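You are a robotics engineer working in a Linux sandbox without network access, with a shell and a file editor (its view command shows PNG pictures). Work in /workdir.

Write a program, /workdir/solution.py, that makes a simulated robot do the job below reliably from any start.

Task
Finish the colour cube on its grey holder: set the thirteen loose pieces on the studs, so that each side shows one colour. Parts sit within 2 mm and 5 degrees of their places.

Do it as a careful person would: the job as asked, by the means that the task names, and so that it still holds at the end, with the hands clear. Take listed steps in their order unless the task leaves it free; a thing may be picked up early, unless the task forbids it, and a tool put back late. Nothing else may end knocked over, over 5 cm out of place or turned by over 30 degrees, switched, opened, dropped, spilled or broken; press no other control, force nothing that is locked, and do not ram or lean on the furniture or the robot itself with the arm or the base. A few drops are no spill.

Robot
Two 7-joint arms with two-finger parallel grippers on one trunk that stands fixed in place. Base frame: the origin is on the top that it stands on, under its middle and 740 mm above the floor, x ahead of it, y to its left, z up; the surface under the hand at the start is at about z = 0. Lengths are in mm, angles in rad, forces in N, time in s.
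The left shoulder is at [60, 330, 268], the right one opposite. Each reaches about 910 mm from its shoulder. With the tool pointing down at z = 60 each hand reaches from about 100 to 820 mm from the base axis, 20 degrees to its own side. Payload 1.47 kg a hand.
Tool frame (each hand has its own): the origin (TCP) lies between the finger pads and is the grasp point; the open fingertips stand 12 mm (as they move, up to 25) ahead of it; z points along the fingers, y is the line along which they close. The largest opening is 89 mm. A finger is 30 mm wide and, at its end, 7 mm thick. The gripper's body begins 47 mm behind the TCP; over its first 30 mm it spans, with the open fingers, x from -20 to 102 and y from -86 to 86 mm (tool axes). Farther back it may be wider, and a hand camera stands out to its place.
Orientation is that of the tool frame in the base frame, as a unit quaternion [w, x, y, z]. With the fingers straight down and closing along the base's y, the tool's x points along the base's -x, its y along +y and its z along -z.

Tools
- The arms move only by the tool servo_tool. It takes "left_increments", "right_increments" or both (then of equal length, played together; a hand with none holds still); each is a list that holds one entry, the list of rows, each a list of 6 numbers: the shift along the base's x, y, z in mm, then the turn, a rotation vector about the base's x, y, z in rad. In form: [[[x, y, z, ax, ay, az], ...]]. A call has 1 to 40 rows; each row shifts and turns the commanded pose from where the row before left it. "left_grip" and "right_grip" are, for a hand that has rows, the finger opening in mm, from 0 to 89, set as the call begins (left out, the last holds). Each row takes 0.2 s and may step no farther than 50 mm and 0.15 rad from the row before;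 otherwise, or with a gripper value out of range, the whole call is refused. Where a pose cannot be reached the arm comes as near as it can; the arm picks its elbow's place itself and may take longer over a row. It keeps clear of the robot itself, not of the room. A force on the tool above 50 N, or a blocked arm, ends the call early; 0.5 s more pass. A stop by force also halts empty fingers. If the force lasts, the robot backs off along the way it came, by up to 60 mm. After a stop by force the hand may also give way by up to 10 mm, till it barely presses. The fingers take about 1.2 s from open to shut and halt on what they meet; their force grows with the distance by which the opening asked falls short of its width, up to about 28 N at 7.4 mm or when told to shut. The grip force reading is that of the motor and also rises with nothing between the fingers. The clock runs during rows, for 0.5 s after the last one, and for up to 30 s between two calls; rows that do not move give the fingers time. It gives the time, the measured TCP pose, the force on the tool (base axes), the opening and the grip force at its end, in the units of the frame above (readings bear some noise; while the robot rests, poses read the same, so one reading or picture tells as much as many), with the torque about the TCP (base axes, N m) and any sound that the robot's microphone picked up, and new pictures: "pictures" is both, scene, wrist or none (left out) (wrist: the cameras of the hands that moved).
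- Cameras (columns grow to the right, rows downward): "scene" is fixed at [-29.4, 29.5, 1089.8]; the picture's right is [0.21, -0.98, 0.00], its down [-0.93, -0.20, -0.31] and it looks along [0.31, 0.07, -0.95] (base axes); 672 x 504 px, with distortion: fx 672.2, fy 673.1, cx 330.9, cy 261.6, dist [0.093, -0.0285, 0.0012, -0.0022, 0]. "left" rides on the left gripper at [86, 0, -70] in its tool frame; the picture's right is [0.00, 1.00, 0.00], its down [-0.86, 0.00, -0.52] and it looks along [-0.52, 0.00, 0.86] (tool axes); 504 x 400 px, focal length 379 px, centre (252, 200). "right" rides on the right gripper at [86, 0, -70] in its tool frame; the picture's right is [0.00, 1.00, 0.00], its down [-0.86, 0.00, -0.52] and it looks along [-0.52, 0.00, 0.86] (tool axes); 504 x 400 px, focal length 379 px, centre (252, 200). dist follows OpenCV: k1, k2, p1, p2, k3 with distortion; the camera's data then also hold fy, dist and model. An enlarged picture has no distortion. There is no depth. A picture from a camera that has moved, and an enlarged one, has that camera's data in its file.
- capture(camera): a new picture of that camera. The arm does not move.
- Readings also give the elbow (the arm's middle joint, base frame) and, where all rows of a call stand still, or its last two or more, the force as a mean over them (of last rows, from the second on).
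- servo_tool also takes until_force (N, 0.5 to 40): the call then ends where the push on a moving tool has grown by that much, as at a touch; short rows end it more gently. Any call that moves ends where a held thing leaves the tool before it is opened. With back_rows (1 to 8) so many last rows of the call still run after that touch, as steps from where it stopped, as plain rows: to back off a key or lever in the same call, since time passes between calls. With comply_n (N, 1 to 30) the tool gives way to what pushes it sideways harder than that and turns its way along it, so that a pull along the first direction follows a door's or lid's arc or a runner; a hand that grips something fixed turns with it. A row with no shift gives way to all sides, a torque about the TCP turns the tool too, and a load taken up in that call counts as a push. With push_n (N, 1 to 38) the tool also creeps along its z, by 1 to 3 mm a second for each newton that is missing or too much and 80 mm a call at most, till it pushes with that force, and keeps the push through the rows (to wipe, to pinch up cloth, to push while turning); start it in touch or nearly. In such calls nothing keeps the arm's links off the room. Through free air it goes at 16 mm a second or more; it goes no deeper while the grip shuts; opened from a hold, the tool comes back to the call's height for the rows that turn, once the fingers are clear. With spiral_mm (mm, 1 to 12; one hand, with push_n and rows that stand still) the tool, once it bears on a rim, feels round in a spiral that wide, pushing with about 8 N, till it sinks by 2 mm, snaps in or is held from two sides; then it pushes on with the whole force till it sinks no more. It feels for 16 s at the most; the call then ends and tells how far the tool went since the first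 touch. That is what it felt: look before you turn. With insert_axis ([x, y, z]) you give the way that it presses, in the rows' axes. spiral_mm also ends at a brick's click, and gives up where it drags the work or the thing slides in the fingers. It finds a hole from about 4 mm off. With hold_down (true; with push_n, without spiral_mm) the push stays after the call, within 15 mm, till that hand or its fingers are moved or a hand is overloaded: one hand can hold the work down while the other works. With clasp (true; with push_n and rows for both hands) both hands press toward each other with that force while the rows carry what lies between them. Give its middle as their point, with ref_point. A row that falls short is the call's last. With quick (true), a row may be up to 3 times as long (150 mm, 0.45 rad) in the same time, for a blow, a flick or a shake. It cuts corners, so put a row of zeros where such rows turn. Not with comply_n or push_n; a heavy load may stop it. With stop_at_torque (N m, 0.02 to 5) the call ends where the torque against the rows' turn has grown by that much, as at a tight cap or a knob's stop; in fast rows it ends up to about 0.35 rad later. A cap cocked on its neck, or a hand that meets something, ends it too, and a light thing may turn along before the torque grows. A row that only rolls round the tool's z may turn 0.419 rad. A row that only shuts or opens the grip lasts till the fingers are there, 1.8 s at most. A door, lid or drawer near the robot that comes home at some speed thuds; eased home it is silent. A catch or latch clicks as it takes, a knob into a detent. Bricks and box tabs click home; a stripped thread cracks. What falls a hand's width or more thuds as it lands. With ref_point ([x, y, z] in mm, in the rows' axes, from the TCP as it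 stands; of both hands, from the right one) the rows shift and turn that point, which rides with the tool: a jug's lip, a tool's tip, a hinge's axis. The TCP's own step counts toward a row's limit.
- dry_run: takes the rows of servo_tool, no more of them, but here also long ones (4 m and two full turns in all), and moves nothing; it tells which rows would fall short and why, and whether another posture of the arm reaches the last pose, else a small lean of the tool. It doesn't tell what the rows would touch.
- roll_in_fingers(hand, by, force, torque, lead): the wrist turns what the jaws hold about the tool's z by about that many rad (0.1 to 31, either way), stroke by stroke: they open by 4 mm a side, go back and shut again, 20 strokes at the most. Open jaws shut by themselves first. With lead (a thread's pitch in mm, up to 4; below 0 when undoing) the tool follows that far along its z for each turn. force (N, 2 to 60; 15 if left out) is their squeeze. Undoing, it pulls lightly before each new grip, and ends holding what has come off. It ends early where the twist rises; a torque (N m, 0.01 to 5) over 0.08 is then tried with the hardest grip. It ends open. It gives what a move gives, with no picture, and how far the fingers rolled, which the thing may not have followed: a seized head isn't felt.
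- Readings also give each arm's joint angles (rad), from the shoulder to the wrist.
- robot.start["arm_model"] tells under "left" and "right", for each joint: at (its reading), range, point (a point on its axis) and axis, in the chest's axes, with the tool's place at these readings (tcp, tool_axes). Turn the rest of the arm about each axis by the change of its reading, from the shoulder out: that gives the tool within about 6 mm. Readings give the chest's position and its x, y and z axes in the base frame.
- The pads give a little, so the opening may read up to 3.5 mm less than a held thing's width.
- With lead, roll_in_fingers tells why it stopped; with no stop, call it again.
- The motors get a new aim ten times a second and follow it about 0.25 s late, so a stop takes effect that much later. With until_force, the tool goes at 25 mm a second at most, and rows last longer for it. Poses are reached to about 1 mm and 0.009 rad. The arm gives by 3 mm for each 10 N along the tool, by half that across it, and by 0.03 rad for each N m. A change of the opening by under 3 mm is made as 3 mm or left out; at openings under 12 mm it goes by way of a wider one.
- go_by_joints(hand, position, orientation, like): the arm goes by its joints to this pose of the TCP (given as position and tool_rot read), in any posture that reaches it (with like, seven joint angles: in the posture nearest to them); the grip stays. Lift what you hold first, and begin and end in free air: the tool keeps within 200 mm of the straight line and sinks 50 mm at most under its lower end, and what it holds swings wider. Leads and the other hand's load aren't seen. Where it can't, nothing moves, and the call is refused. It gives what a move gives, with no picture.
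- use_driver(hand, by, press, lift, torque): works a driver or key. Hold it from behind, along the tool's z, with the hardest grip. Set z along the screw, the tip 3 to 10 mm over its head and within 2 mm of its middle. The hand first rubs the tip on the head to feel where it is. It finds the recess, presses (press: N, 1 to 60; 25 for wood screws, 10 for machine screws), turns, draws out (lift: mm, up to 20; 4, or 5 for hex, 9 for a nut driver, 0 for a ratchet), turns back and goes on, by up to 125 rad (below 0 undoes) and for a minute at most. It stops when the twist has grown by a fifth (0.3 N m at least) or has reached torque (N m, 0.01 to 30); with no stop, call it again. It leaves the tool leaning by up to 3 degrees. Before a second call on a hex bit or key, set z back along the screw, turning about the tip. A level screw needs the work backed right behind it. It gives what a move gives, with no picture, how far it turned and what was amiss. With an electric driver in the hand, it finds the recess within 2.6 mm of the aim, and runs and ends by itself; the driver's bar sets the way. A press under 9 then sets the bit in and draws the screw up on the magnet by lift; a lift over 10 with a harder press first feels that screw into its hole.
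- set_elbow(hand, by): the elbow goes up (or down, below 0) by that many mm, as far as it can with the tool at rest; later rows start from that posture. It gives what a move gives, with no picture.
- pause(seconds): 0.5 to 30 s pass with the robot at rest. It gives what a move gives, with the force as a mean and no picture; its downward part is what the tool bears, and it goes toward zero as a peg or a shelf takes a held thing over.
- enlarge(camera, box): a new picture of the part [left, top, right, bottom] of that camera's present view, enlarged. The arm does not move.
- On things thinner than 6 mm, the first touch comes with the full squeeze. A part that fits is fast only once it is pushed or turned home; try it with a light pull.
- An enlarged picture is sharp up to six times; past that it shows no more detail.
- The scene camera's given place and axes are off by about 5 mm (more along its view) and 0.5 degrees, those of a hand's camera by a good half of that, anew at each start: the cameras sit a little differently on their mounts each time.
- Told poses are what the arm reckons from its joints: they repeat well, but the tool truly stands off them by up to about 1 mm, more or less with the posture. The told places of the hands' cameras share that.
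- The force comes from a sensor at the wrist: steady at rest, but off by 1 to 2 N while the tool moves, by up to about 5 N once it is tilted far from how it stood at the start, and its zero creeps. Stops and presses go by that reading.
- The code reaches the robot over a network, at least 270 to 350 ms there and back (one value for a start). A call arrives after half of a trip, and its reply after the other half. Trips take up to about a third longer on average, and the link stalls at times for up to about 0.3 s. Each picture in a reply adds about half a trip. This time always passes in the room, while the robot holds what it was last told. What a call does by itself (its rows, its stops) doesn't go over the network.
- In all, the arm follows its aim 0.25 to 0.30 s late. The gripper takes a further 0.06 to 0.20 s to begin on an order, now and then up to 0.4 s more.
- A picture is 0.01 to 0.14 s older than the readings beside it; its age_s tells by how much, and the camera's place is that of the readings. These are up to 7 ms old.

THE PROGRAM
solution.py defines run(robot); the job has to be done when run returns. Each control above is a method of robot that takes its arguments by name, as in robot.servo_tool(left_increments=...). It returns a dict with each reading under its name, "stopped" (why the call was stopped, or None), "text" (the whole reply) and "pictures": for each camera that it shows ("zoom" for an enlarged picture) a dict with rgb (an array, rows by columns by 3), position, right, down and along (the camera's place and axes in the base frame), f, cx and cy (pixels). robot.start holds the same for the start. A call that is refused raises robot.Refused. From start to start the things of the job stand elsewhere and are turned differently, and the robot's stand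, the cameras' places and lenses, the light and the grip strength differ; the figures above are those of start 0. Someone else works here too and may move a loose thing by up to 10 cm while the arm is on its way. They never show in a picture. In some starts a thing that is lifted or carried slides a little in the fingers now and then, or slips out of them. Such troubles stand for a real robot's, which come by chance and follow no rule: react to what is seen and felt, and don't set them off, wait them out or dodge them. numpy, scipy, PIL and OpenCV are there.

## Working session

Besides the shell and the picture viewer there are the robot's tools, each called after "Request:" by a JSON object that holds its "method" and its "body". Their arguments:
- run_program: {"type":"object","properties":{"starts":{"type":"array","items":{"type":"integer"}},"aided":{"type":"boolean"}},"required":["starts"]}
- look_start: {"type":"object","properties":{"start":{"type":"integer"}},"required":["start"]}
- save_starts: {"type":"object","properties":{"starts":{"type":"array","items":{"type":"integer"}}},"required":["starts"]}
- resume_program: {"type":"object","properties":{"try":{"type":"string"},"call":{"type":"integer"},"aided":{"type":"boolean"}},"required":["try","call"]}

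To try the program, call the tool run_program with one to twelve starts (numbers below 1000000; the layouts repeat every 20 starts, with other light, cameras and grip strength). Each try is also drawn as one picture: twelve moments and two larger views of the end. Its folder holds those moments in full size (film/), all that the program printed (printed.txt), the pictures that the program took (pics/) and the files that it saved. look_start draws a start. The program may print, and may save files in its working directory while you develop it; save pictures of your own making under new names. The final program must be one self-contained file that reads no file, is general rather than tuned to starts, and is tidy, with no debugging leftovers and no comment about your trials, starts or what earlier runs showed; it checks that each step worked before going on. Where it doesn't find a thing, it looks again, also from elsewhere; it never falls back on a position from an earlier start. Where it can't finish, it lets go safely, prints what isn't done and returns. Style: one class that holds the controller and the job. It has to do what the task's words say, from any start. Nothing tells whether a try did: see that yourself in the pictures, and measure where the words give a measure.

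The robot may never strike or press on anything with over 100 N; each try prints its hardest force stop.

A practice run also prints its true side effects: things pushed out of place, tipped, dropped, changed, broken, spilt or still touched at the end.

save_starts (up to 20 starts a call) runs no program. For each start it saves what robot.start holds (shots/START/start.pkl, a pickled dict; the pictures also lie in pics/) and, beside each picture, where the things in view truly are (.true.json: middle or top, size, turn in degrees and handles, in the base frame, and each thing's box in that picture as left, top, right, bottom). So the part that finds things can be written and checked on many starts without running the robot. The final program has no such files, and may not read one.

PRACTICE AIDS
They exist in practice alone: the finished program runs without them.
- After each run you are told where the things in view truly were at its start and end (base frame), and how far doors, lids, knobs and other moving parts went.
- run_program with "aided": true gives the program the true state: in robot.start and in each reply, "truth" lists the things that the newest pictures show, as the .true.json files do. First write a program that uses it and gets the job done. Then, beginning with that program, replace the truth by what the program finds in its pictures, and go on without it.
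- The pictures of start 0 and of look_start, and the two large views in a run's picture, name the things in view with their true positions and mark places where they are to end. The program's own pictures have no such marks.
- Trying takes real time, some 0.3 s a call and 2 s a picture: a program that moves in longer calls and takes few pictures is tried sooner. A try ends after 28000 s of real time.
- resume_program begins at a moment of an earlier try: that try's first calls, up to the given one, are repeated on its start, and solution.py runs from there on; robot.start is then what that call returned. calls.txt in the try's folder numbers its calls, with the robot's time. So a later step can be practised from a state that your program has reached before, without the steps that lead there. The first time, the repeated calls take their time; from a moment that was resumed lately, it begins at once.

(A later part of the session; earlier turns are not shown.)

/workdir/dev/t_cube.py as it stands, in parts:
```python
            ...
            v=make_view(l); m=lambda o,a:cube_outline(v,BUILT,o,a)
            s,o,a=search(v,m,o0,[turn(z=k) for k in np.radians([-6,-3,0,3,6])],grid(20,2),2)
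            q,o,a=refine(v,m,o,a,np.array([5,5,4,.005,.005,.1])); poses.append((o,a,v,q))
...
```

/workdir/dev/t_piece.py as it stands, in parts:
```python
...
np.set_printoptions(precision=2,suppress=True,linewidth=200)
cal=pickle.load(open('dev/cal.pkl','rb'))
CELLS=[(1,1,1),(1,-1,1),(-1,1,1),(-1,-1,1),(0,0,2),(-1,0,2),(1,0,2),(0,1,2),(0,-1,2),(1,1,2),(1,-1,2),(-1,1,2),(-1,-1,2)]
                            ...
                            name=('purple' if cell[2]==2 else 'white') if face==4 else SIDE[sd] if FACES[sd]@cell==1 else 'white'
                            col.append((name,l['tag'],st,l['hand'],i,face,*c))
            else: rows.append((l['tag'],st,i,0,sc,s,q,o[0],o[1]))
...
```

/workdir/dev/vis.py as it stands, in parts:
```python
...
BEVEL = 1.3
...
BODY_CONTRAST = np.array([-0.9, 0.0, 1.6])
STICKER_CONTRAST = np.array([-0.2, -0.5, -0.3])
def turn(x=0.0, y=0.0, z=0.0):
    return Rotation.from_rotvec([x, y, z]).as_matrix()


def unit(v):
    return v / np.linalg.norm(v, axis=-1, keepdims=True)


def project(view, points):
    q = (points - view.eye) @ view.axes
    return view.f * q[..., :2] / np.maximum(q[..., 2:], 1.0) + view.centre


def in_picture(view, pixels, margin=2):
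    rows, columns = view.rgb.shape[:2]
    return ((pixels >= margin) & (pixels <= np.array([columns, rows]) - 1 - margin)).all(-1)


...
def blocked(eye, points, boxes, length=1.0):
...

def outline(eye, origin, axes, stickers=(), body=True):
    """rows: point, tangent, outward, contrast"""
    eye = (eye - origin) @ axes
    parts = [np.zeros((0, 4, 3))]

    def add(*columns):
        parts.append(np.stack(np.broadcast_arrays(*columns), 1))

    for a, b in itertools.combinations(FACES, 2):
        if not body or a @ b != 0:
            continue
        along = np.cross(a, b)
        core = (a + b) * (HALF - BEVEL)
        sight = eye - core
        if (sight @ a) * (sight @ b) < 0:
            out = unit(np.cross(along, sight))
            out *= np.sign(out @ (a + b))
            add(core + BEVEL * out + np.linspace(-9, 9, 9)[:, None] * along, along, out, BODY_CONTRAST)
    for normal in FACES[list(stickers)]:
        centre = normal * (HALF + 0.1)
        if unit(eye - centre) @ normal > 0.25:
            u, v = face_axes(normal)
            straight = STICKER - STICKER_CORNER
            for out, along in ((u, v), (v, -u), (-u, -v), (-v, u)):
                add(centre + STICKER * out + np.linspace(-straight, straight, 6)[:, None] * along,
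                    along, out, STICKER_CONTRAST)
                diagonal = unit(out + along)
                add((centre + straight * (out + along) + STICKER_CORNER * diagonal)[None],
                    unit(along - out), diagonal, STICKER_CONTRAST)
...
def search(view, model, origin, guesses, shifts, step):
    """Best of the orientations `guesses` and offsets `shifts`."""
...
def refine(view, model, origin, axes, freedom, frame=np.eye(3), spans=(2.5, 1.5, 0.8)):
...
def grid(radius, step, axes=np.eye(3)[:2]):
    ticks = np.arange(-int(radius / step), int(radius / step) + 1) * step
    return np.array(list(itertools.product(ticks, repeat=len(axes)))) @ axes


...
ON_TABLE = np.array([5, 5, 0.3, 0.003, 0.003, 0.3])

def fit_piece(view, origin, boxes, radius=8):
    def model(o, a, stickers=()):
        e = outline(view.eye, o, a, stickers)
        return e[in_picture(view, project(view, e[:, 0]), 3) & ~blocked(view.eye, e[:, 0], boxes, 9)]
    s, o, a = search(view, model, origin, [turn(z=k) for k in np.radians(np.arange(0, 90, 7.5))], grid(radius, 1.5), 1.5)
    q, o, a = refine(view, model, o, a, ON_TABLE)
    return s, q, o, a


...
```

View /workdir/view/b.png

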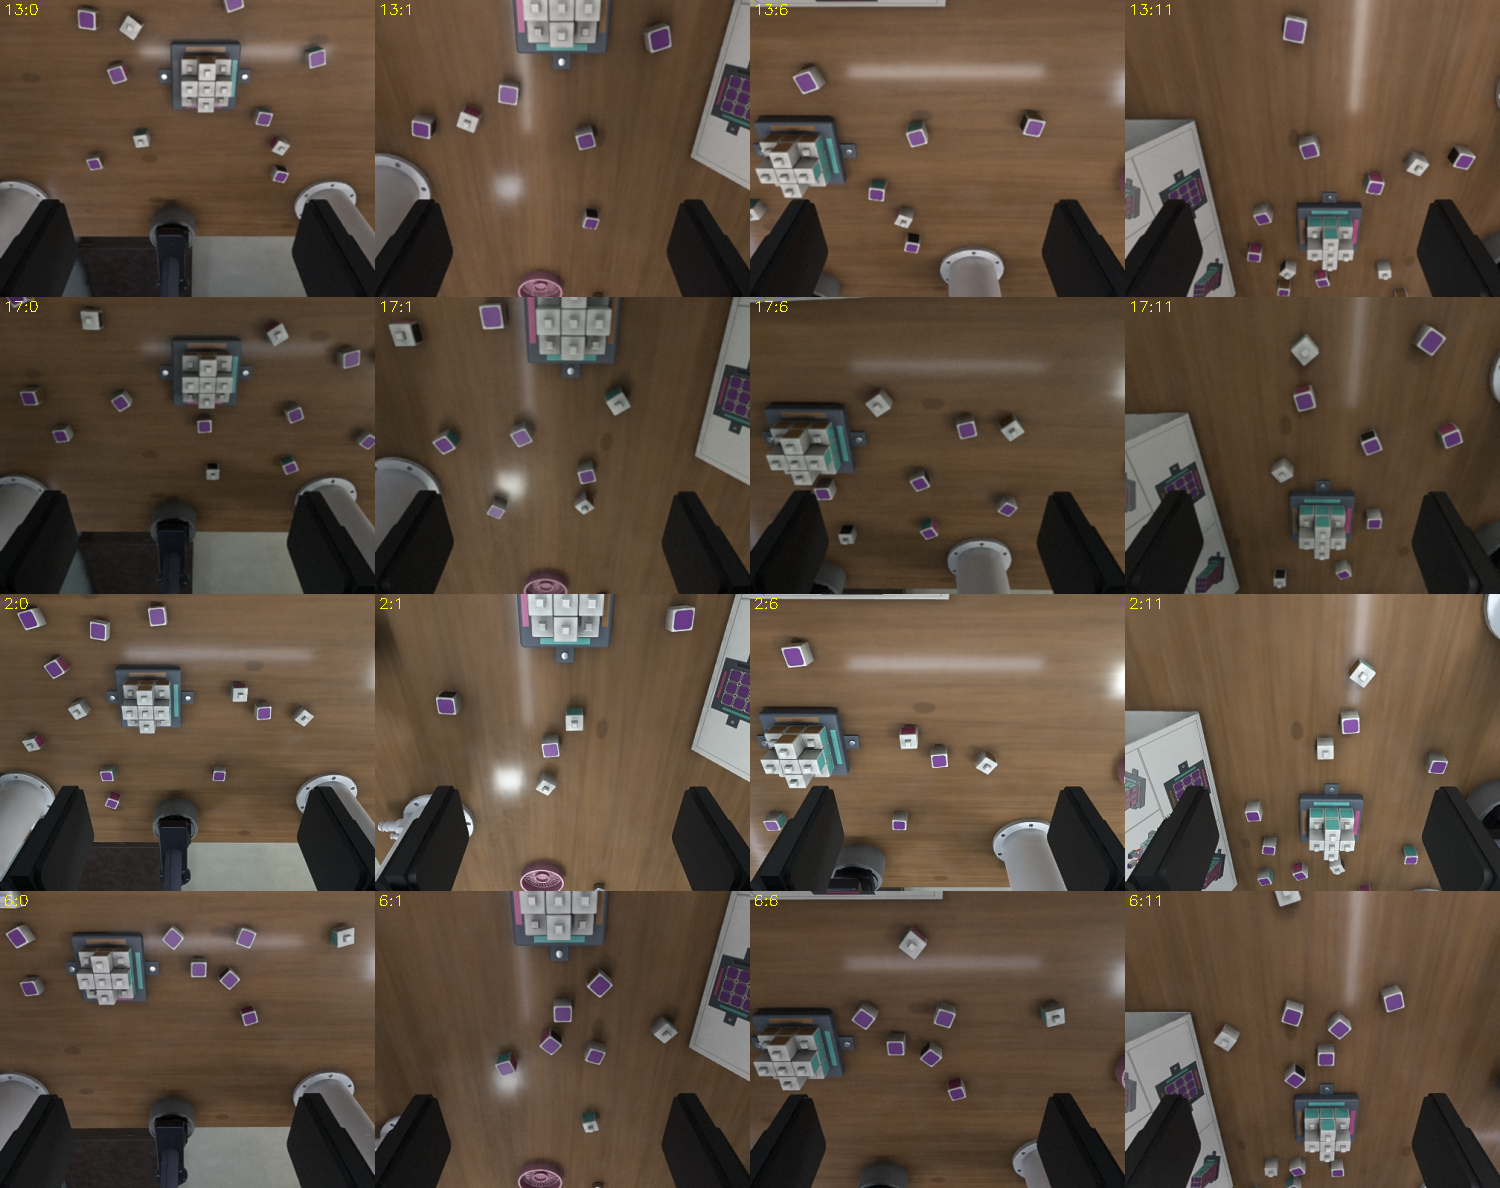

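View /workdir/view/a.png

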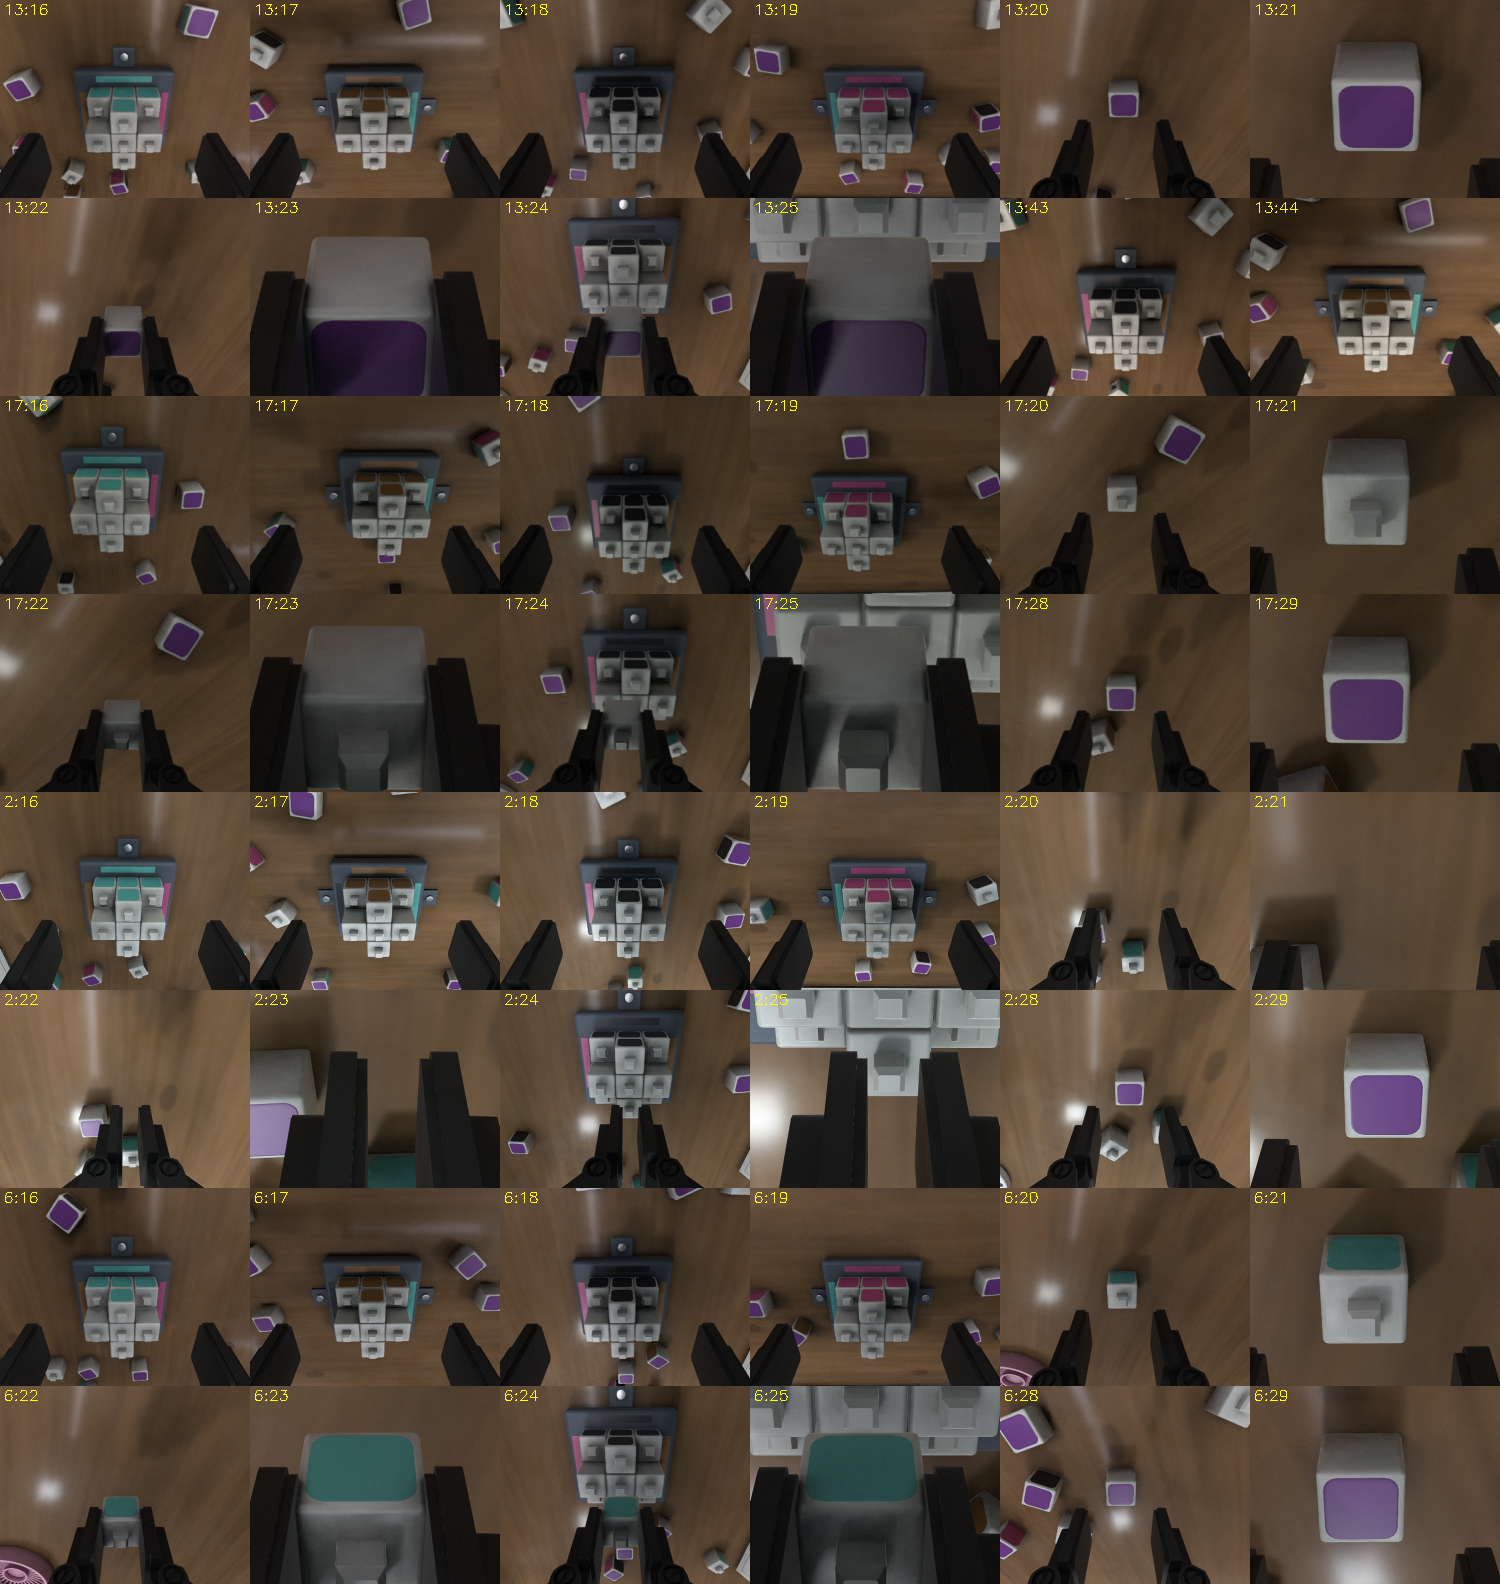

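```bash
cd /workdir && python3 - <<'E'
import re
s=open('dev/vis.py').read()
s=s.replace('''def outline(eye, origin, axes, stickers=(), body=True):''','''def outline(eye, origin, axes, stickers=(), body=True, creases=False):''')
s=s.replace('''            add(core + BEVEL * out + np.linspace(-9, 9, 9)[:, None] * along, along, out, BODY_CONTRAST)
''','''            add(core + BEVEL * out + np.linspace(-9, 9, 9)[:, None] * along, along, out, BODY_CONTRAST)
        elif creases and sight @ a > 0 and b[2] > 0:
            add(core + BEVEL * unit(a + b) + np.linspace(-9, 9, 9)[:, None] * along, along, a, -STICKER_CONTRAST)
''')
s=s[:s.index('def fit_piece')]+'''def fit_piece(view, origin, boxes, radius=9):
    def model(o, a, stickers=(), creases=False):
        e = outline(view.eye, o, a, stickers, creases=creases)
        return e[in_picture(view, project(view, e[:, 0]), 3) & ~blocked(view.eye, e[:, 0], boxes, 9)]
    s, o, a = search(view, lambda o, a: model(o, a, [4], True), origin, [turn(z=k) for k in np.radians(np.arange(0, 90, 7.5))], grid(radius, 1.0), 1.2)
    q, o, a = refine(view, model, o, a, ON_TABLE, spans=(2.0, 1.2, 0.8))
    return s, q, o, a


'''+s[s.index('RING = '):]
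open('dev/vis.py','w').write(s)
import pickle,numpy as np
c=pickle.load(open('dev/cal.pkl','rb'))
for k,v in c.items(): print(k,np.round(v[:9],3))
E
sed -i 's/grid(20,2),2)/grid(16,1.5),1.5)/' dev/t_cube.py; python3 dev/t_cube.py; time python3 dev/t_piece.py
```

```text
(13, 'right') [ 1.17200e+00  5.45000e-01  3.04700e+00  1.00000e-03 -1.00000e-03
 -0.00000e+00  3.40108e+02 -5.90840e+01  2.00000e-03]
(13, 'left') [-3.78000e-01 -1.47600e+00  1.93500e+00  4.00000e-03 -6.00000e-03
 -1.00000e-03  3.36368e+02 -5.97490e+01  1.00000e-03]
(17, 'right') [ 2.04300e+00  1.38700e+00  1.52000e-01 -1.00000e-03 -3.00000e-03
 -3.00000e-03  3.38696e+02 -6.14780e+01  0.00000e+00]
(17, 'left') [-1.41500e+00 -1.41700e+00  1.62400e+00  4.00000e-03  0.00000e+00
  1.00000e-03  3.39308e+02 -5.80400e+01  4.00000e-03]
(2, 'right') [-4.63500e+00  1.62500e+00 -2.69100e+00 -3.00000e-03  3.00000e-03
 -4.00000e-03  2.88912e+02  3.86780e+01  1.00000e-03]
(2, 'left') [-8.81000e-01 -1.23400e+00  2.49500e+00 -3.00000e-03  3.00000e-03
  1.00000e-03  2.90176e+02  4.16620e+01 -1.00000e-03]
(6, 'right') [ 2.13400e+00 -1.77500e+00  1.68700e+00 -3.00000e-03  4.00000e-03
  2.00000e-03  3.37684e+02  9.05190e+01  3.00000e-03]
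(6, 'left') [-6.50000e-02 -8.66000e-01 -1.70300e+00  0.00000e+00  2.00000e-03
  1.00000e-03  3.40673e+02  8.90460e+01  6.00000e-03]
13 right q [0.76 0.65 0.74 0.68] mount [1.13 0.54 3.08] [ 1.21 -0.35 -0.07] cube [340.11 -59.07] 0.13 rms 1.12 0.8 shift 0.17
13 left q [0.76 0.65 0.83 0.7 ] mount [-0.38 -1.42  1.94] [ 3.87 -6.13 -0.88] cube [336.37 -59.75] 0.08 rms 1.09 0.8 shift 0.12
17 right q [0.83 0.63 0.67 0.28] mount [1.84 1.73 0.52] [-2.51 -4.81 -1.44] cube [337.96 -60.86] -0.1 rms 1.31 0.8 shift 23.67
17 left q [0.66 0.64 0.88 0.72] mount [-1.39 -1.49  1.65] [3.43 0.35 0.63] cube [339.31 -58.03] 0.23 rms 1.08 0.7 shift 0.05
2 right q [0.88 0.75 0.77 0.84] mount [-3.36  0.94 -2.87] [-5.63 -1.63  0.15] cube [288.79  38.8 ] -0.15 rms 0.85 0.8 shift 0.09
2 left q [0.66 0.6  0.83 0.7 ] mount [-0.92 -1.28  2.5 ] [-2.78  3.19  1.42] cube [290.18  41.66] -0.04 rms 1.11 0.7 shift 0.3
6 right q [0.85 0.73 0.8  0.79] mount [ 2.12 -1.7   1.68] [-2.76  4.05  1.95] cube [337.68  90.52] 0.14 rms 0.91 0.7 shift 0.28
6 left q [0.77 0.68 0.85 0.74] mount [-0.07 -0.86 -1.7 ] [0.19 2.01 0.93] cube [340.67  89.05] 0.32 rms 1.05 0.7 shift 0.05
miss 13 11 corner piece [347.0, 80.0, 12.0] [[265.39 373.32]]
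miss 17 41 plain piece [248.0, -61.0, 12.0] [[431.34 263.74]]
miss 17 46 plain piece [248.0, -61.0, 12.0] [[173.15 319.78]]
miss 6 46 edge piece [343.0, -53.0, 12.0] [[233.71 374.96]]
overview 41 spot [0.71 0.91 0.99] s [0.24 0.32 0.46] q [0.46 0.52 0.72] d [1.7  3.75 5.58] yaw [0.74 2.8  8.26]
   false 57 s [0.22 0.22 0.24 0.25 0.25 0.27] q [0.64 0.66 0.68 0.69 0.72 0.76]
[[  2.     0.     0.     0.52   0.25   0.69 325.63  -4.14]
 [  2.     0.     0.     0.53   0.22   0.76 250.59  -2.46]
 [  6.     0.     0.     0.57   0.21   0.66 298.62  49.9 ]]
[[13.    0.    1.    0.91  0.31  0.52  1.23 -8.26]
 [17.    0.    1.    0.98  0.37  0.63  5.58 -0.62]
 [17.    0.    1.    0.97  0.47  0.74  5.42 -2.89]]
survey 188 spot [0.38 0.82 0.98] s [0.13 0.24 0.42] q [0.31 0.57 0.81] d [ 1.94  4.71 12.48] yaw [ 0.64  2.3  44.91]
   false 314 s [0.25 0.25 0.26 0.28 0.29 0.33] q [0.64 0.65 0.67 0.68 0.69 0.69]
[[  13.     11.      0.      0.91    0.33    0.62  425.71   98.71]
 [   2.      1.      0.      0.41    0.29    0.62  270.75 -512.96]
 [  17.     41.      0.      0.55    0.26    0.65  529.65  152.3 ]]
[[ 13.     6.     1.     0.38   0.13   0.39   6.5  -44.91]
 [ 13.    11.     1.     0.98   0.44   0.78   7.57   1.39]
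 [ 13.    11.     1.     0.84   0.21   0.43   5.41  33.34]
 [ 13.    38.     1.     0.85   0.18   0.56   5.08   0.31]
 [ 13.    38.     1.     0.82   0.25   0.6    3.2   -6.24]
 [ 17.     1.     1.     0.85   0.19   0.57   5.29   2.55]
 [ 17.     6.     1.     0.98   0.4    0.83   8.24   1.69]
 [ 17.    36.     1.     0.98   0.47   0.96  12.06   0.57]]
piece 96 spot [1. 1. 1.] s [0.25 0.36 0.52] q [0.7  0.86 1.  ] d [1.85 2.95 4.57] yaw [0.26 0.56 1.92]
[]
pre 33 spot [0.49 0.71 0.97] s [0.2  0.35 0.54] q [0.3  0.76 0.96] d [1.98 3.19 7.55] yaw [ 0.27  1.12 37.51]
   false 15 s [0.2  0.2  0.21 0.22 0.23 0.27] q [0.3  0.44 0.49 0.59 0.79 0.82]
[[  6.    63.     0.     0.48   0.21   0.79 380.   131.96]
 [  2.    55.     0.     0.63   0.2    0.82 251.73  84.05]
 [  2.    55.     0.     0.77   0.27   0.59 289.28 103.92]]
[[17.   55.    1.    0.7   0.2   0.3   7.55 -1.66]
 [ 2.   63.    1.    0.68  0.51  0.82  5.43  0.43]
 [ 6.   63.    1.    0.85  0.67  0.96  4.59 21.99]
 [ 6.   63.    1.    0.67  0.2   0.54  3.26 37.51]]
prez 14 spot [1. 1. 1.] s [0.43 0.45 0.57] q [0.98 1.   1.  ] d [1.84 2.41 2.66] yaw [0.16 0.4  0.53]
   false 1 s [0.02] q [0.]
[[   2.     21.      0.      1.      0.02    0.    301.   -126.  ]]
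[]
real	0m45.505s
user	0m45.490s
sys	0m0.164s
```

View /workdir/view/a.png

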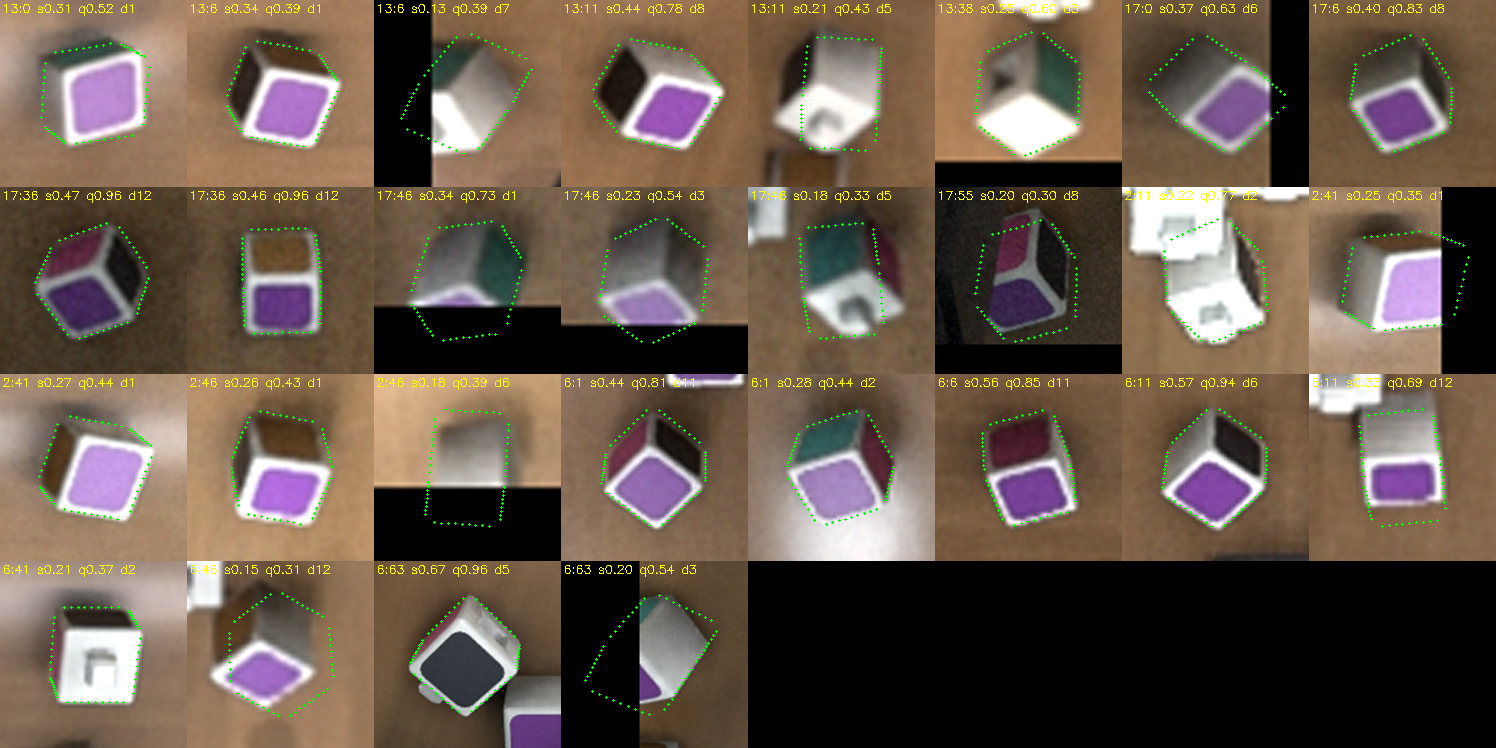

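```bash
cd /workdir && cat > dev/t_col.py <<'E'
import pickle,numpy as np,cv2
np.set_printoptions(precision=2,suppress=True,linewidth=200)
C=pickle.load(open('dev/col.pkl','rb'))
for tags in (('piece','prez'),('survey','pre','overview')):
  print(tags)
  for name in ('white','pink','teal','brown','black','purple'):
   for top in (0,1):
    R=[c for c in C if c[0]==name and c[1] in tags and (c[5]==4)==top and c[8]>.3]
    if not R: continue
    a=np.log(np.array([c[6] for c in R])+4); b=np.log(np.array([c[7] for c in R])+4); d=a-b
    F=np.c_[d.mean(1),d[:,2]-d[:,0],1.5*d[:,1]-.75*(d[:,0]+d[:,2]),a[:,2]-a[:,0],1.5*a[:,1]-.75*(a[:,0]+a[:,2])]
    print(f'{name:7}',top,len(R),' | '.join(str(np.percentile(F[:,k],[0,10,50,90,100])) for k in range(5)))
E
python3 dev/t_col.py
```

```text
('piece', 'prez')
white   0 70 [-1.26 -0.36 -0.02  0.04  0.13] | [-0.84 -0.3   0.02  0.07  0.64] | [-0.92 -0.02  0.    0.13  0.46] | [-1.01 -0.4  -0.13 -0.06  0.53] | [-0.88 -0.02  0.02  0.14  0.48]
white   1 48 [-0.06 -0.02  0.    0.03  0.04] | [-0.01 -0.01  0.    0.01  0.02] | [-0.01 -0.01  0.    0.01  0.02] | [-0.1  -0.09  0.02  0.04  0.04] | [0.   0.01 0.02 0.04 0.06]
pink    0 9 [-0.5  -0.49 -0.36  0.03  0.06] | [-0.31 -0.31 -0.28  0.07  0.08] | [-0.95 -0.88 -0.82  0.    0.01] | [-0.67 -0.65 -0.39 -0.06 -0.05] | [-0.91 -0.91 -0.79  0.02  0.03]
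teal    0 9 [-0.36 -0.35 -0.3  -0.01  0.02] | [0.02 0.03 0.52 0.58 0.6 ] | [-0.    0.    0.41  0.44  0.45] | [-0.21 -0.19  0.18  0.49  0.5 ] | [-0.02  0.03  0.42  0.46  0.47]
brown   0 13 [-0.74 -0.72 -0.68 -0.04  0.01] | [-0.86 -0.83 -0.69 -0.01  0.06] | [-0.01  0.    0.12  0.16  0.18] | [-1.14 -1.05 -0.85 -0.17 -0.07] | [0.   0.02 0.15 0.18 0.22]
black   0 13 [-1.34 -1.33 -1.03  0.04  0.06] | [-0.27 -0.2  -0.07  0.04  0.04] | [-0.09 -0.08 -0.01  0.01  0.03] | [-0.55 -0.49 -0.17 -0.06 -0.05] | [-0.07 -0.06 -0.02  0.05  0.05]
purple  1 60 [-0.79 -0.74 -0.65 -0.43 -0.29] | [0.13 0.16 0.19 0.21 0.23] | [-1.12 -1.05 -0.91 -0.56 -0.42] | [0.04 0.13 0.2  0.24 0.27] | [-1.11 -1.01 -0.89 -0.54 -0.41]
('survey', 'pre', 'overview')
white   0 158 [-1.19 -0.34 -0.01  0.1   0.21] | [-0.79 -0.12  0.05  0.12  0.49] | [-0.88 -0.03  0.    0.06  0.39] | [-0.98 -0.34 -0.12 -0.04  0.48] | [-0.87 -0.01  0.02  0.07  0.45]
white   1 72 [-0.05 -0.    0.07  0.13  0.18] | [-0.02  0.    0.02  0.05  0.08] | [-0.02 -0.01  0.    0.01  0.02] | [-0.11 -0.1   0.01  0.04  0.05] | [-0.    0.    0.02  0.04  0.05]
pink    0 27 [-0.55 -0.45 -0.25  0.01  0.05] | [-0.28 -0.23 -0.17  0.02  0.07] | [-0.82 -0.68 -0.49  0.    0.02] | [-0.63 -0.52 -0.41 -0.06 -0.05] | [-0.87 -0.78 -0.63  0.02  0.03]
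teal    0 22 [-0.4  -0.37 -0.19  0.02  0.06] | [0.03 0.06 0.27 0.51 0.6 ] | [-0.05  0.    0.19  0.37  0.46] | [-0.33 -0.17  0.18  0.45  0.52] | [-0.03  0.02  0.29  0.45  0.47]
brown   0 22 [-0.69 -0.64 -0.35  0.01  0.04] | [-0.66 -0.58 -0.32  0.07  0.13] | [-0.02 -0.02  0.04  0.11  0.15] | [-0.96 -0.87 -0.64 -0.11 -0.07] | [-0.02  0.01  0.06  0.13  0.18]
black   0 24 [-1.32 -1.05 -0.78  0.07  0.17] | [-0.2  -0.16 -0.01  0.08  0.14] | [-0.1  -0.08 -0.    0.04  0.04] | [-0.49 -0.39 -0.19 -0.07 -0.03] | [-0.08 -0.06  0.    0.05  0.07]
purple  1 156 [-0.77 -0.68 -0.46 -0.3  -0.07] | [0.09 0.12 0.17 0.21 0.27] | [-1.09 -0.89 -0.63 -0.42 -0.19] | [0.02 0.1  0.18 0.24 0.26] | [-1.06 -0.92 -0.74 -0.5  -0.27]
```

```bash
cd /workdir && sed -i "s/col.append((name,l\['tag'\],st,l\['hand'\],i,face,\*c))/col.append((name,l['tag'],st,l['hand'],i,face,*c,m[0],(face+n)%4))/" dev/t_piece.py && python3 dev/t_piece.py >/dev/null; cat >> dev/t_col.py <<'E'
REF={'.':[0,0,0],'P':[-.4,-.28,-.82],'T':[-.3,.55,.42],'B':[-.68,-.7,.12],'K':[-1.15,-.08,0]}
import collections
D=collections.defaultdict(str)
for c in C:
    if c[5]<4 and c[8]>.35:
        d=np.log(c[6]+4)-np.log(c[7]+4); f=np.array([d.mean(),d[2]-d[0],1.5*d[1]-.75*(d[0]+d[2])])
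        D[c[2],c[9],c[10]]+=min(REF,key=lambda k:np.linalg.norm(f-np.array(REF[k])*.7))
for st in (2,6,13,17):
    print(st,' | '.join(','.join(D[st,m,s][:1] or '?' for s in range(4)) for m in range(13)))
E
python3 dev/t_col.py | tail -4; cat runs/004_start0/printed.txt | tail -30 | cut -c1-400
```

```text
2 B,?,.,. | B,.,?,? | ?,.,P,T | ?,?,P,. | .,?,.,. | ?,.,?,. | .,.,P,. | .,K,?,. | .,?,.,T | B,?,.,? | ?,?,.,T | .,.,?,T | ?,?,P,.
6 B,?,?,. | ?,?,.,T | .,.,?,T | .,?,P,? | .,.,.,? | B,.,.,. | .,.,?,. | .,K,?,. | ?,.,.,T | ?,K,.,? | ?,.,.,? | ?,.,P,T | .,K,?,?
13 B,?,?,. | .,?,.,T | ?,.,P,? | .,?,P,. | .,?,.,. | B,?,.,? | .,?,P,? | ?,K,.,? | .,?,.,T | ?,K,?,? | B,.,?,? | .,?,P,T | .,?,P,.
17 ?,K,?,. | B,.,?,? | .,.,?,T | ?,K,?,? | .,?,?,. | .,.,?,? | .,?,?,. | ?,K,.,? | ?,.,.,? | ?,?,.,. | B,?,.,T | ?,?,.,T | .,?,?,?
up t 38.3 p [362.8, 114.2, 150.4] e [-0.5  -0.49  0.4 ] w [-0.  0.  0.] F [0.1, 0.0, 0.3] o 0.0 20.0  
[{'name': 'studded piece', 'centre': [364.0, 115.0, 59.0], 'size': [24.0, 24.0, 33.0], 'yaw': -90.0, 'tilt': 0, 'foot_top_z': [43.0, 76.0]}]
pre t 42.1 p [394.0, -46.2, 72.6] e [-1.  -0.2 -0.4] w [-2.  6. -2.] F [-0.2, 0.5, 0.5] o 44.7 0.1  
down t 44.1 p [394.3, -46.5, 42.7] e [-0.7 -0.5 -0.3] w [-2.  6. -2.] F [0.1, 0.0, 0.7] o 44.7 0.0  
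grip t 46.8 p [394.5, -46.5, 42.8] e [-0.5 -0.5 -0.2] w [ 0.  6. -2.] F [0.2, 0.1, 0.6] o 24.3 27.8  
lift t 49.4 p [394.1, -46.5, 149.7] e [-0.9 -0.5 -0.3] w [-2.  6. -2.] F [0.2, 0.5, 0.0] o 24.3 27.8  
above t 52.9 p [310.7, 117.1, 116.6] e [-0.09 -0.29 -0.6 ] w [-2.  8.  0.] F [-0.3, 0.4, 0.5] o 24.3 28.1  
in t 55.1 p [310.7, 117.3, 98.7] e [-0.09 -0.09 -0.5 ] w [-2.  8.  0.] F [0.2, 0.0, 0.6] o 24.3 28.0  
side t 57.0 p [312.3, 115.9, 99.1] e [-0.49  0.51 -0.1 ] w [ 0. -0.  0.] F [-0.2, 0.2, 0.4] o 24.3 28.0  
seat 87.2
touch t 59.9 p [312.7, 115.8, 93.6] e [-0.09  0.41  9.4 ] w [ 0. -0.  0.] F [-0.1, 0.0, 0.9] o 24.3 27.9 stopped in row 9 (right hand): the force 
open t 61.9 p [312.6, 116.1, 93.6] e [-0.1  0.3  0. ] w [ 2. -2. -0.] F [-0.1, 1.8, 0.3] o 27.3 0.0  
up t 64.6 p [311.9, 114.9, 150.5] e [-0.89 -0.49  0.5 ] w [ 0. -2.  0.] F [-0.1, 0.1, 0.1] o 27.3 0.0  
[{'name': 'studded piece', 'centre': [364.0, 115.0, 59.0], 'size': [24.0, 24.0, 33.0], 'yaw': -90.0, 'tilt': 0, 'foot_top_z': [43.0, 76.0]}, {'name': 'studded piece', 'centre': [314.0, 115.0, 59.0], 'size': [24.0, 24.0, 33.0], 'yaw': -90.0, 'tilt': 0, 'foot_top_z': [43.0, 76.0]}]
press t 71.7 p [313.1, 115.5, 100.6] e [ 0.31  0.11 16.4 ] w [ 6. -4. -0.] F [0.1, 0.1, 1.0] o 0.0 21.6 stopped in row 21 (right hand): the forc 
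up t 74.0 p [312.1, 114.9, 149.8] e [-0.69 -0.49 -0.2 ] w [-0. -0. -0.] F [0.2, 0.0, 0.1] o 0.0 20.1  
[{'name': 'studded piece', 'centre': [364.0, 115.0, 59.0], 'size': [24.0, 24.0, 33.0], 'yaw': -90.0, 'tilt': 0, 'foot_top_z': [43.0, 76.0]}, {'name': 'studded piece', 'centre': [314.0, 115.0, 59.0], 'size': [24.0, 24.0, 33.0], 'yaw': -90.0, 'tilt': 0, 'foot_top_z': [43.0, 76.0]}]
pre t 77.9 p [156.8, -17.9, 70.4] e [-1.2 -0.9  0.4] w [-3.  3.  4.] F [0.0, 0.3, 0.4] o 45.3 0.1  
down t 80.0 p [156.8, -18.1, 39.6] e [-1.2 -1.1 -0.4] w [-3.  3.  4.] F [0.2, 0.4, 0.3] o 45.3 0.1  
grip t 82.5 p [156.8, -18.1, 39.7] e [-1.2 -1.1 -0.3] w [-3.  3.  4.] F [-0.1, 0.3, 0.4] o 24.3 27.9  
lift t 84.9 p [157.1, -17.8, 150.4] e [-0.9 -0.8  0.4] w [-4.  1.  2.] F [-0.2, 0.4, 0.2] o 24.3 27.4  
above t 88.8 p [339.1, 88.3, 120.8] e [-0.61 -0.71 -0.1 ] w [-6.  2. -2.] F [-0.1, 0.5, 0.0] o 24.3 27.9  
seat 108.9
touch t 91.8 p [339.1, 89.6, 113.9] e [-0.61  0.59  8.  ] w [-4.  2. -2.] F [0.1, 1.7, 1.0] o 24.3 27.5 stopped in row 10 (right hand): the forc 
open t 93.9 p [339.2, 88.6, 113.8] e [ 0.1 -1.  -0.1] w [-2. -0.  0.] F [-0.4, 0.4, 0.5] o 27.3 0.1  
up t 96.1 p [339.8, 87.8, 149.7] e [ 0.09 -1.21 -0.3 ] w [-2. -0.  0.] F [-0.2, 0.4, 0.2] o 27.3 0.1  
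[{'name': 'studded piece', 'centre': [364.0, 115.0, 59.0], 'size': [24.0, 24.0, 33.0], 'yaw': -90.0, 'tilt': 0, 'foot_top_z': [43.0, 76.0]}, {'name': 'studded piece', 'centre': [314.0, 115.0, 59.0], 'size': [24.0, 24.0, 33.0], 'yaw': -90.0, 'tilt': 0, 'foot_top_z': [43.0, 76.0]}, {'name': 'plain piece', 'centre': [339.0, 90.0, 80.0], 'size': [24.0, 24.0, 25.0], 'yaw': 180.0, 'tilt': 0, 'foot_top_z
press t 103.9 p [340.0, 88.3, 117.4] e [ 0.29 -0.71 11.5 ] w [-2. -0.  0.] F [0.2, 0.0, 0.9] o 0.0 20.0 stopped in row 25 (right hand): the forc 
up t 106.0 p [339.5, 88.7, 149.6] e [-0.21 -0.31 -0.4 ] w [ 0. -0. -0.] F [0.1, 0.2, 0.0] o 0.0 20.3  
[{'name': 'studded piece', 'centre': [364.0, 115.0, 59.0], 'size': [24.0, 24.0, 33.0], 'yaw': -90.0, 'tilt': 0, 'foot_top_z': [43.0, 76.0]}, {'name': 'studded piece', 'centre': [314.0, 115.0, 59.0], 'size': [24.0, 24.0, 33.0], 'yaw': -90.0, 'tilt': 0, 'foot_top_z': [43.0, 76.0]}, {'name': 'plain piece', 'centre': [339.0, 90.0, 80.0], 'size': [24.0, 24.0, 25.0], 'yaw': 180.0, 'tilt': 0, 'foot_top_z
```

```bash
cd /workdir && df -h . /tmp | cat; du -sh runs/*; ls runs/007_start2 runs/007_start2/pics | head -40; head -20 runs/007_start2/calls.txt | cut -c1-200; python3 - <<'E'
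import pickle,numpy as np,json
from scipy.spatial.transform import Rotation as R
np.set_printoptions(precision=3,suppress=True,linewidth=200)
for i in (0,5,9,13):
    d=pickle.load(open(f'shots/{i}/start.pkl','rb'))
    if i==0: print(d.keys()); print({k:(v if k!='rgb' else v.shape) for k,v in d['pictures']['left'].items()}); print(d['arm_model']['right'])
    for h in ('left','right'):
        q=d[h+'_tool_rot']; A=R.from_quat([*q[1:],q[0]]).as_matrix(); p=d['pictures'][h]
        print(i,h,(np.array(p['position'])-d[h+'_position'])@A,np.array(p['along'])@A,p['f'],p['cx'],p['cy'],d['chest position'])
L=pickle.load(open('runs/007_start2/log.pkl','rb'))
for l in L[1:3]: print({k:(v if k!='rgb' else v.shape) for k,v in l.items() if k!='truth'})
E
```

```text
Filesystem      Size  Used Avail Use% Mounted on
/dev/vda        252G  1.8G   80G   3% /
/dev/vda        252G  1.8G   80G   3% /
9.1M	runs/002_start0
19M	runs/003_start0
25M	runs/004_start0
12M	runs/005_start9
14M	runs/006_start9
57M	runs/007_start13
66M	runs/007_start17
64M	runs/007_start2
63M	runs/007_start6
runs/007_start2:
calls.txt
film
film.png
log.pkl
pics
printed.txt
solution.py

runs/007_start2/pics:
000_left.json
000_left.png
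000_right.json
000_right.png
000_scene.json
000_scene.png
005_right.json
005_right.png
009_right.json
009_right.png
010_zoom.json
010_zoom.png
011_zoom.json
011_zoom.png
012_zoom.json
012_zoom.png
013_zoom.json
013_zoom.png
017_right.json
017_right.png
018_zoom.json
018_zoom.png
019_zoom.json
019_zoom.png
020_zoom.json
020_zoom.png
021_zoom.json
021_zoom.png
025_right.json
025_right.png
1 2.4 s go_by_joints
2 7.1 s go_by_joints
3 8.4 s pause
4 8.8 s capture
5 11.7 s go_by_joints
6 13.1 s pause
7 13.5 s capture
8 14.3 s enlarge
9 14.8 s enlarge
10 15.4 s enlarge
11 15.9 s enlarge
12 18.4 s go_by_joints
13 19.8 s pause
14 20.1 s capture
15 20.7 s enlarge
16 21.2 s enlarge
17 21.7 s enlarge
18 22.2 s enlarge
19 25.1 s go_by_joints
20 26.4 s pause
dict_keys(['stopped', 'text', 't', 'left_position', 'left_tool_rot', 'left_force', 'left_torque', 'left_opening', 'left_gripper_force', 'left_joint angles', 'left_elbow', 'right_position', 'right_tool_rot', 'right_force', 'right_torque', 'right_opening', 'right_gripper_force', 'right_joint angles', 'right_elbow', 'chest position', 'chest axes', 'pictures', 'arm_model'])
{'position': array([241.2, 215.8, 430.3]), 'right': array([-0.   ,  1.   ,  0.001]), 'down': array([ 0.856, -0.   ,  0.517]), 'along': array([ 0.517,  0.001, -0.856]), 'f': 378.7, 'cx': 252.0, 'cy': 200.0, 'age_s': 0.036, 'rgb': (400, 504, 3)}
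{'at': [0.89256, -0.30543, -0.22759, 2.07869, -0.07278, 1.36118, -2.4569], 'range': [[-3.05433, 3.05433], [-2.02458, 2.05949], [-3.05433, 3.05433], [-0.05236, 3.15905], [-3.05433, 3.05433], [-1.65806, 3.10669], [-3.05433, 3.05433]], 'point': [[60.0, -330.0, 0.0], [60.0, -330.0, 0.0], [4.7, -398.6, 279.5], [44.5, -368.1, 294.9], [318.8, -148.8, 299.3], [318.8, -148.8, 299.3], [377.6, -100.7, 202.3]], 'axis': [[0.0, 0.0, 1.0], [-0.7787, 0.6274, 0.0], [-0.1887, -0.2342, 0.9537], [-0.6236, 0.7788, 0.0679], [0.7546, 0.6224, -0.2079], [-0.6368, 0.771, -0.0033], [0.0023, -0.0024, -1.0]], 'slides': [False, False, False, False, False, False, False], 'tcp': [378.0, -101.0, 52.5], 'tool_axes': [[-1.0, -0.0056, -0.0023], [-0.0056, 1.0, -0.0024], [0.0023, -0.0024, -1.0]]}
0 left [ 86.5   1.6 -69.6] [-0.517  0.001  0.856] 378.7 252.0 200.0 [-0.2, 0.1, 268.1]
0 right [ 85.568  -1.227 -70.368] [-0.517  0.001  0.856] 378.7 252.0 200.0 [-0.2, 0.1, 268.1]
5 left [ 85.1   1.4 -69.5] [-0.518  0.001  0.856] 378.7 252.0 200.0 [-0.1, -0.0, 268.1]
5 right [ 86.9  -1.6 -70.5] [-0.518  0.002  0.856] 378.7 252.0 200.0 [-0.1, -0.0, 268.1]
9 left [ 86.5   1.2 -69.8] [-0.517 -0.001  0.856] 378.7 252.0 200.0 [0.0, 0.0, 268.1]
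9 right [ 86.102  -1.028 -70.4  ] [-0.516 -0.     0.856] 378.7 252.0 200.0 [0.0, 0.0, 268.1]
13 left [ 87.939   0.2   -69.524] [-0.517  0.001  0.856] 378.7 252.0 200.0 [-0.0, 0.1, 268.1]
13 right [ 85.099   0.47  -70.2  ] [-0.517  0.     0.856] 378.7 252.0 200.0 [-0.0, 0.1, 268.1]
{'position': array([288.7,  64.8, 370.5]), 'right': array([1.   , 0.001, 0.002]), 'down': array([-0.   , -0.856,  0.518]), 'along': array([ 0.003, -0.518, -0.856]), 'f': 378.7, 'cx': 252.0, 'cy': 200.0, 'age_s': 0.09, 'rgb': (400, 504, 3), 'hand': 'right', 'tag': 'survey', 'tcp': [289.4, -20.1, 300.1], 'q': [0.001, 0.707, 0.707, 0.001], 'opening': 88.7, 'joints': [0.895, -0.316, 0.033, 2.155, 0.009, 1.302, -0.646]}
{'position': array([288.7,  64.8, 370.5]), 'right': array([1.   , 0.001, 0.002]), 'down': array([-0.   , -0.856,  0.518]), 'along': array([ 0.003, -0.518, -0.856]), 'f': 2272.4, 'cx': 408.0, 'cy': -154.0, 'age_s': 0.085, 'rgb': (400, 504, 3), 'hand': 'right', 'tag': 'piece', 'tcp': [289.4, -20.1, 300.1], 'q': [0.001, 0.707, 0.707, 0.001], 'opening': 88.7, 'joints': [0.895, -0.316, 0.033, 2.155, 0.009, 1.302, -0.646], 'aim': [259.0, -233.0, 17.0]}
```

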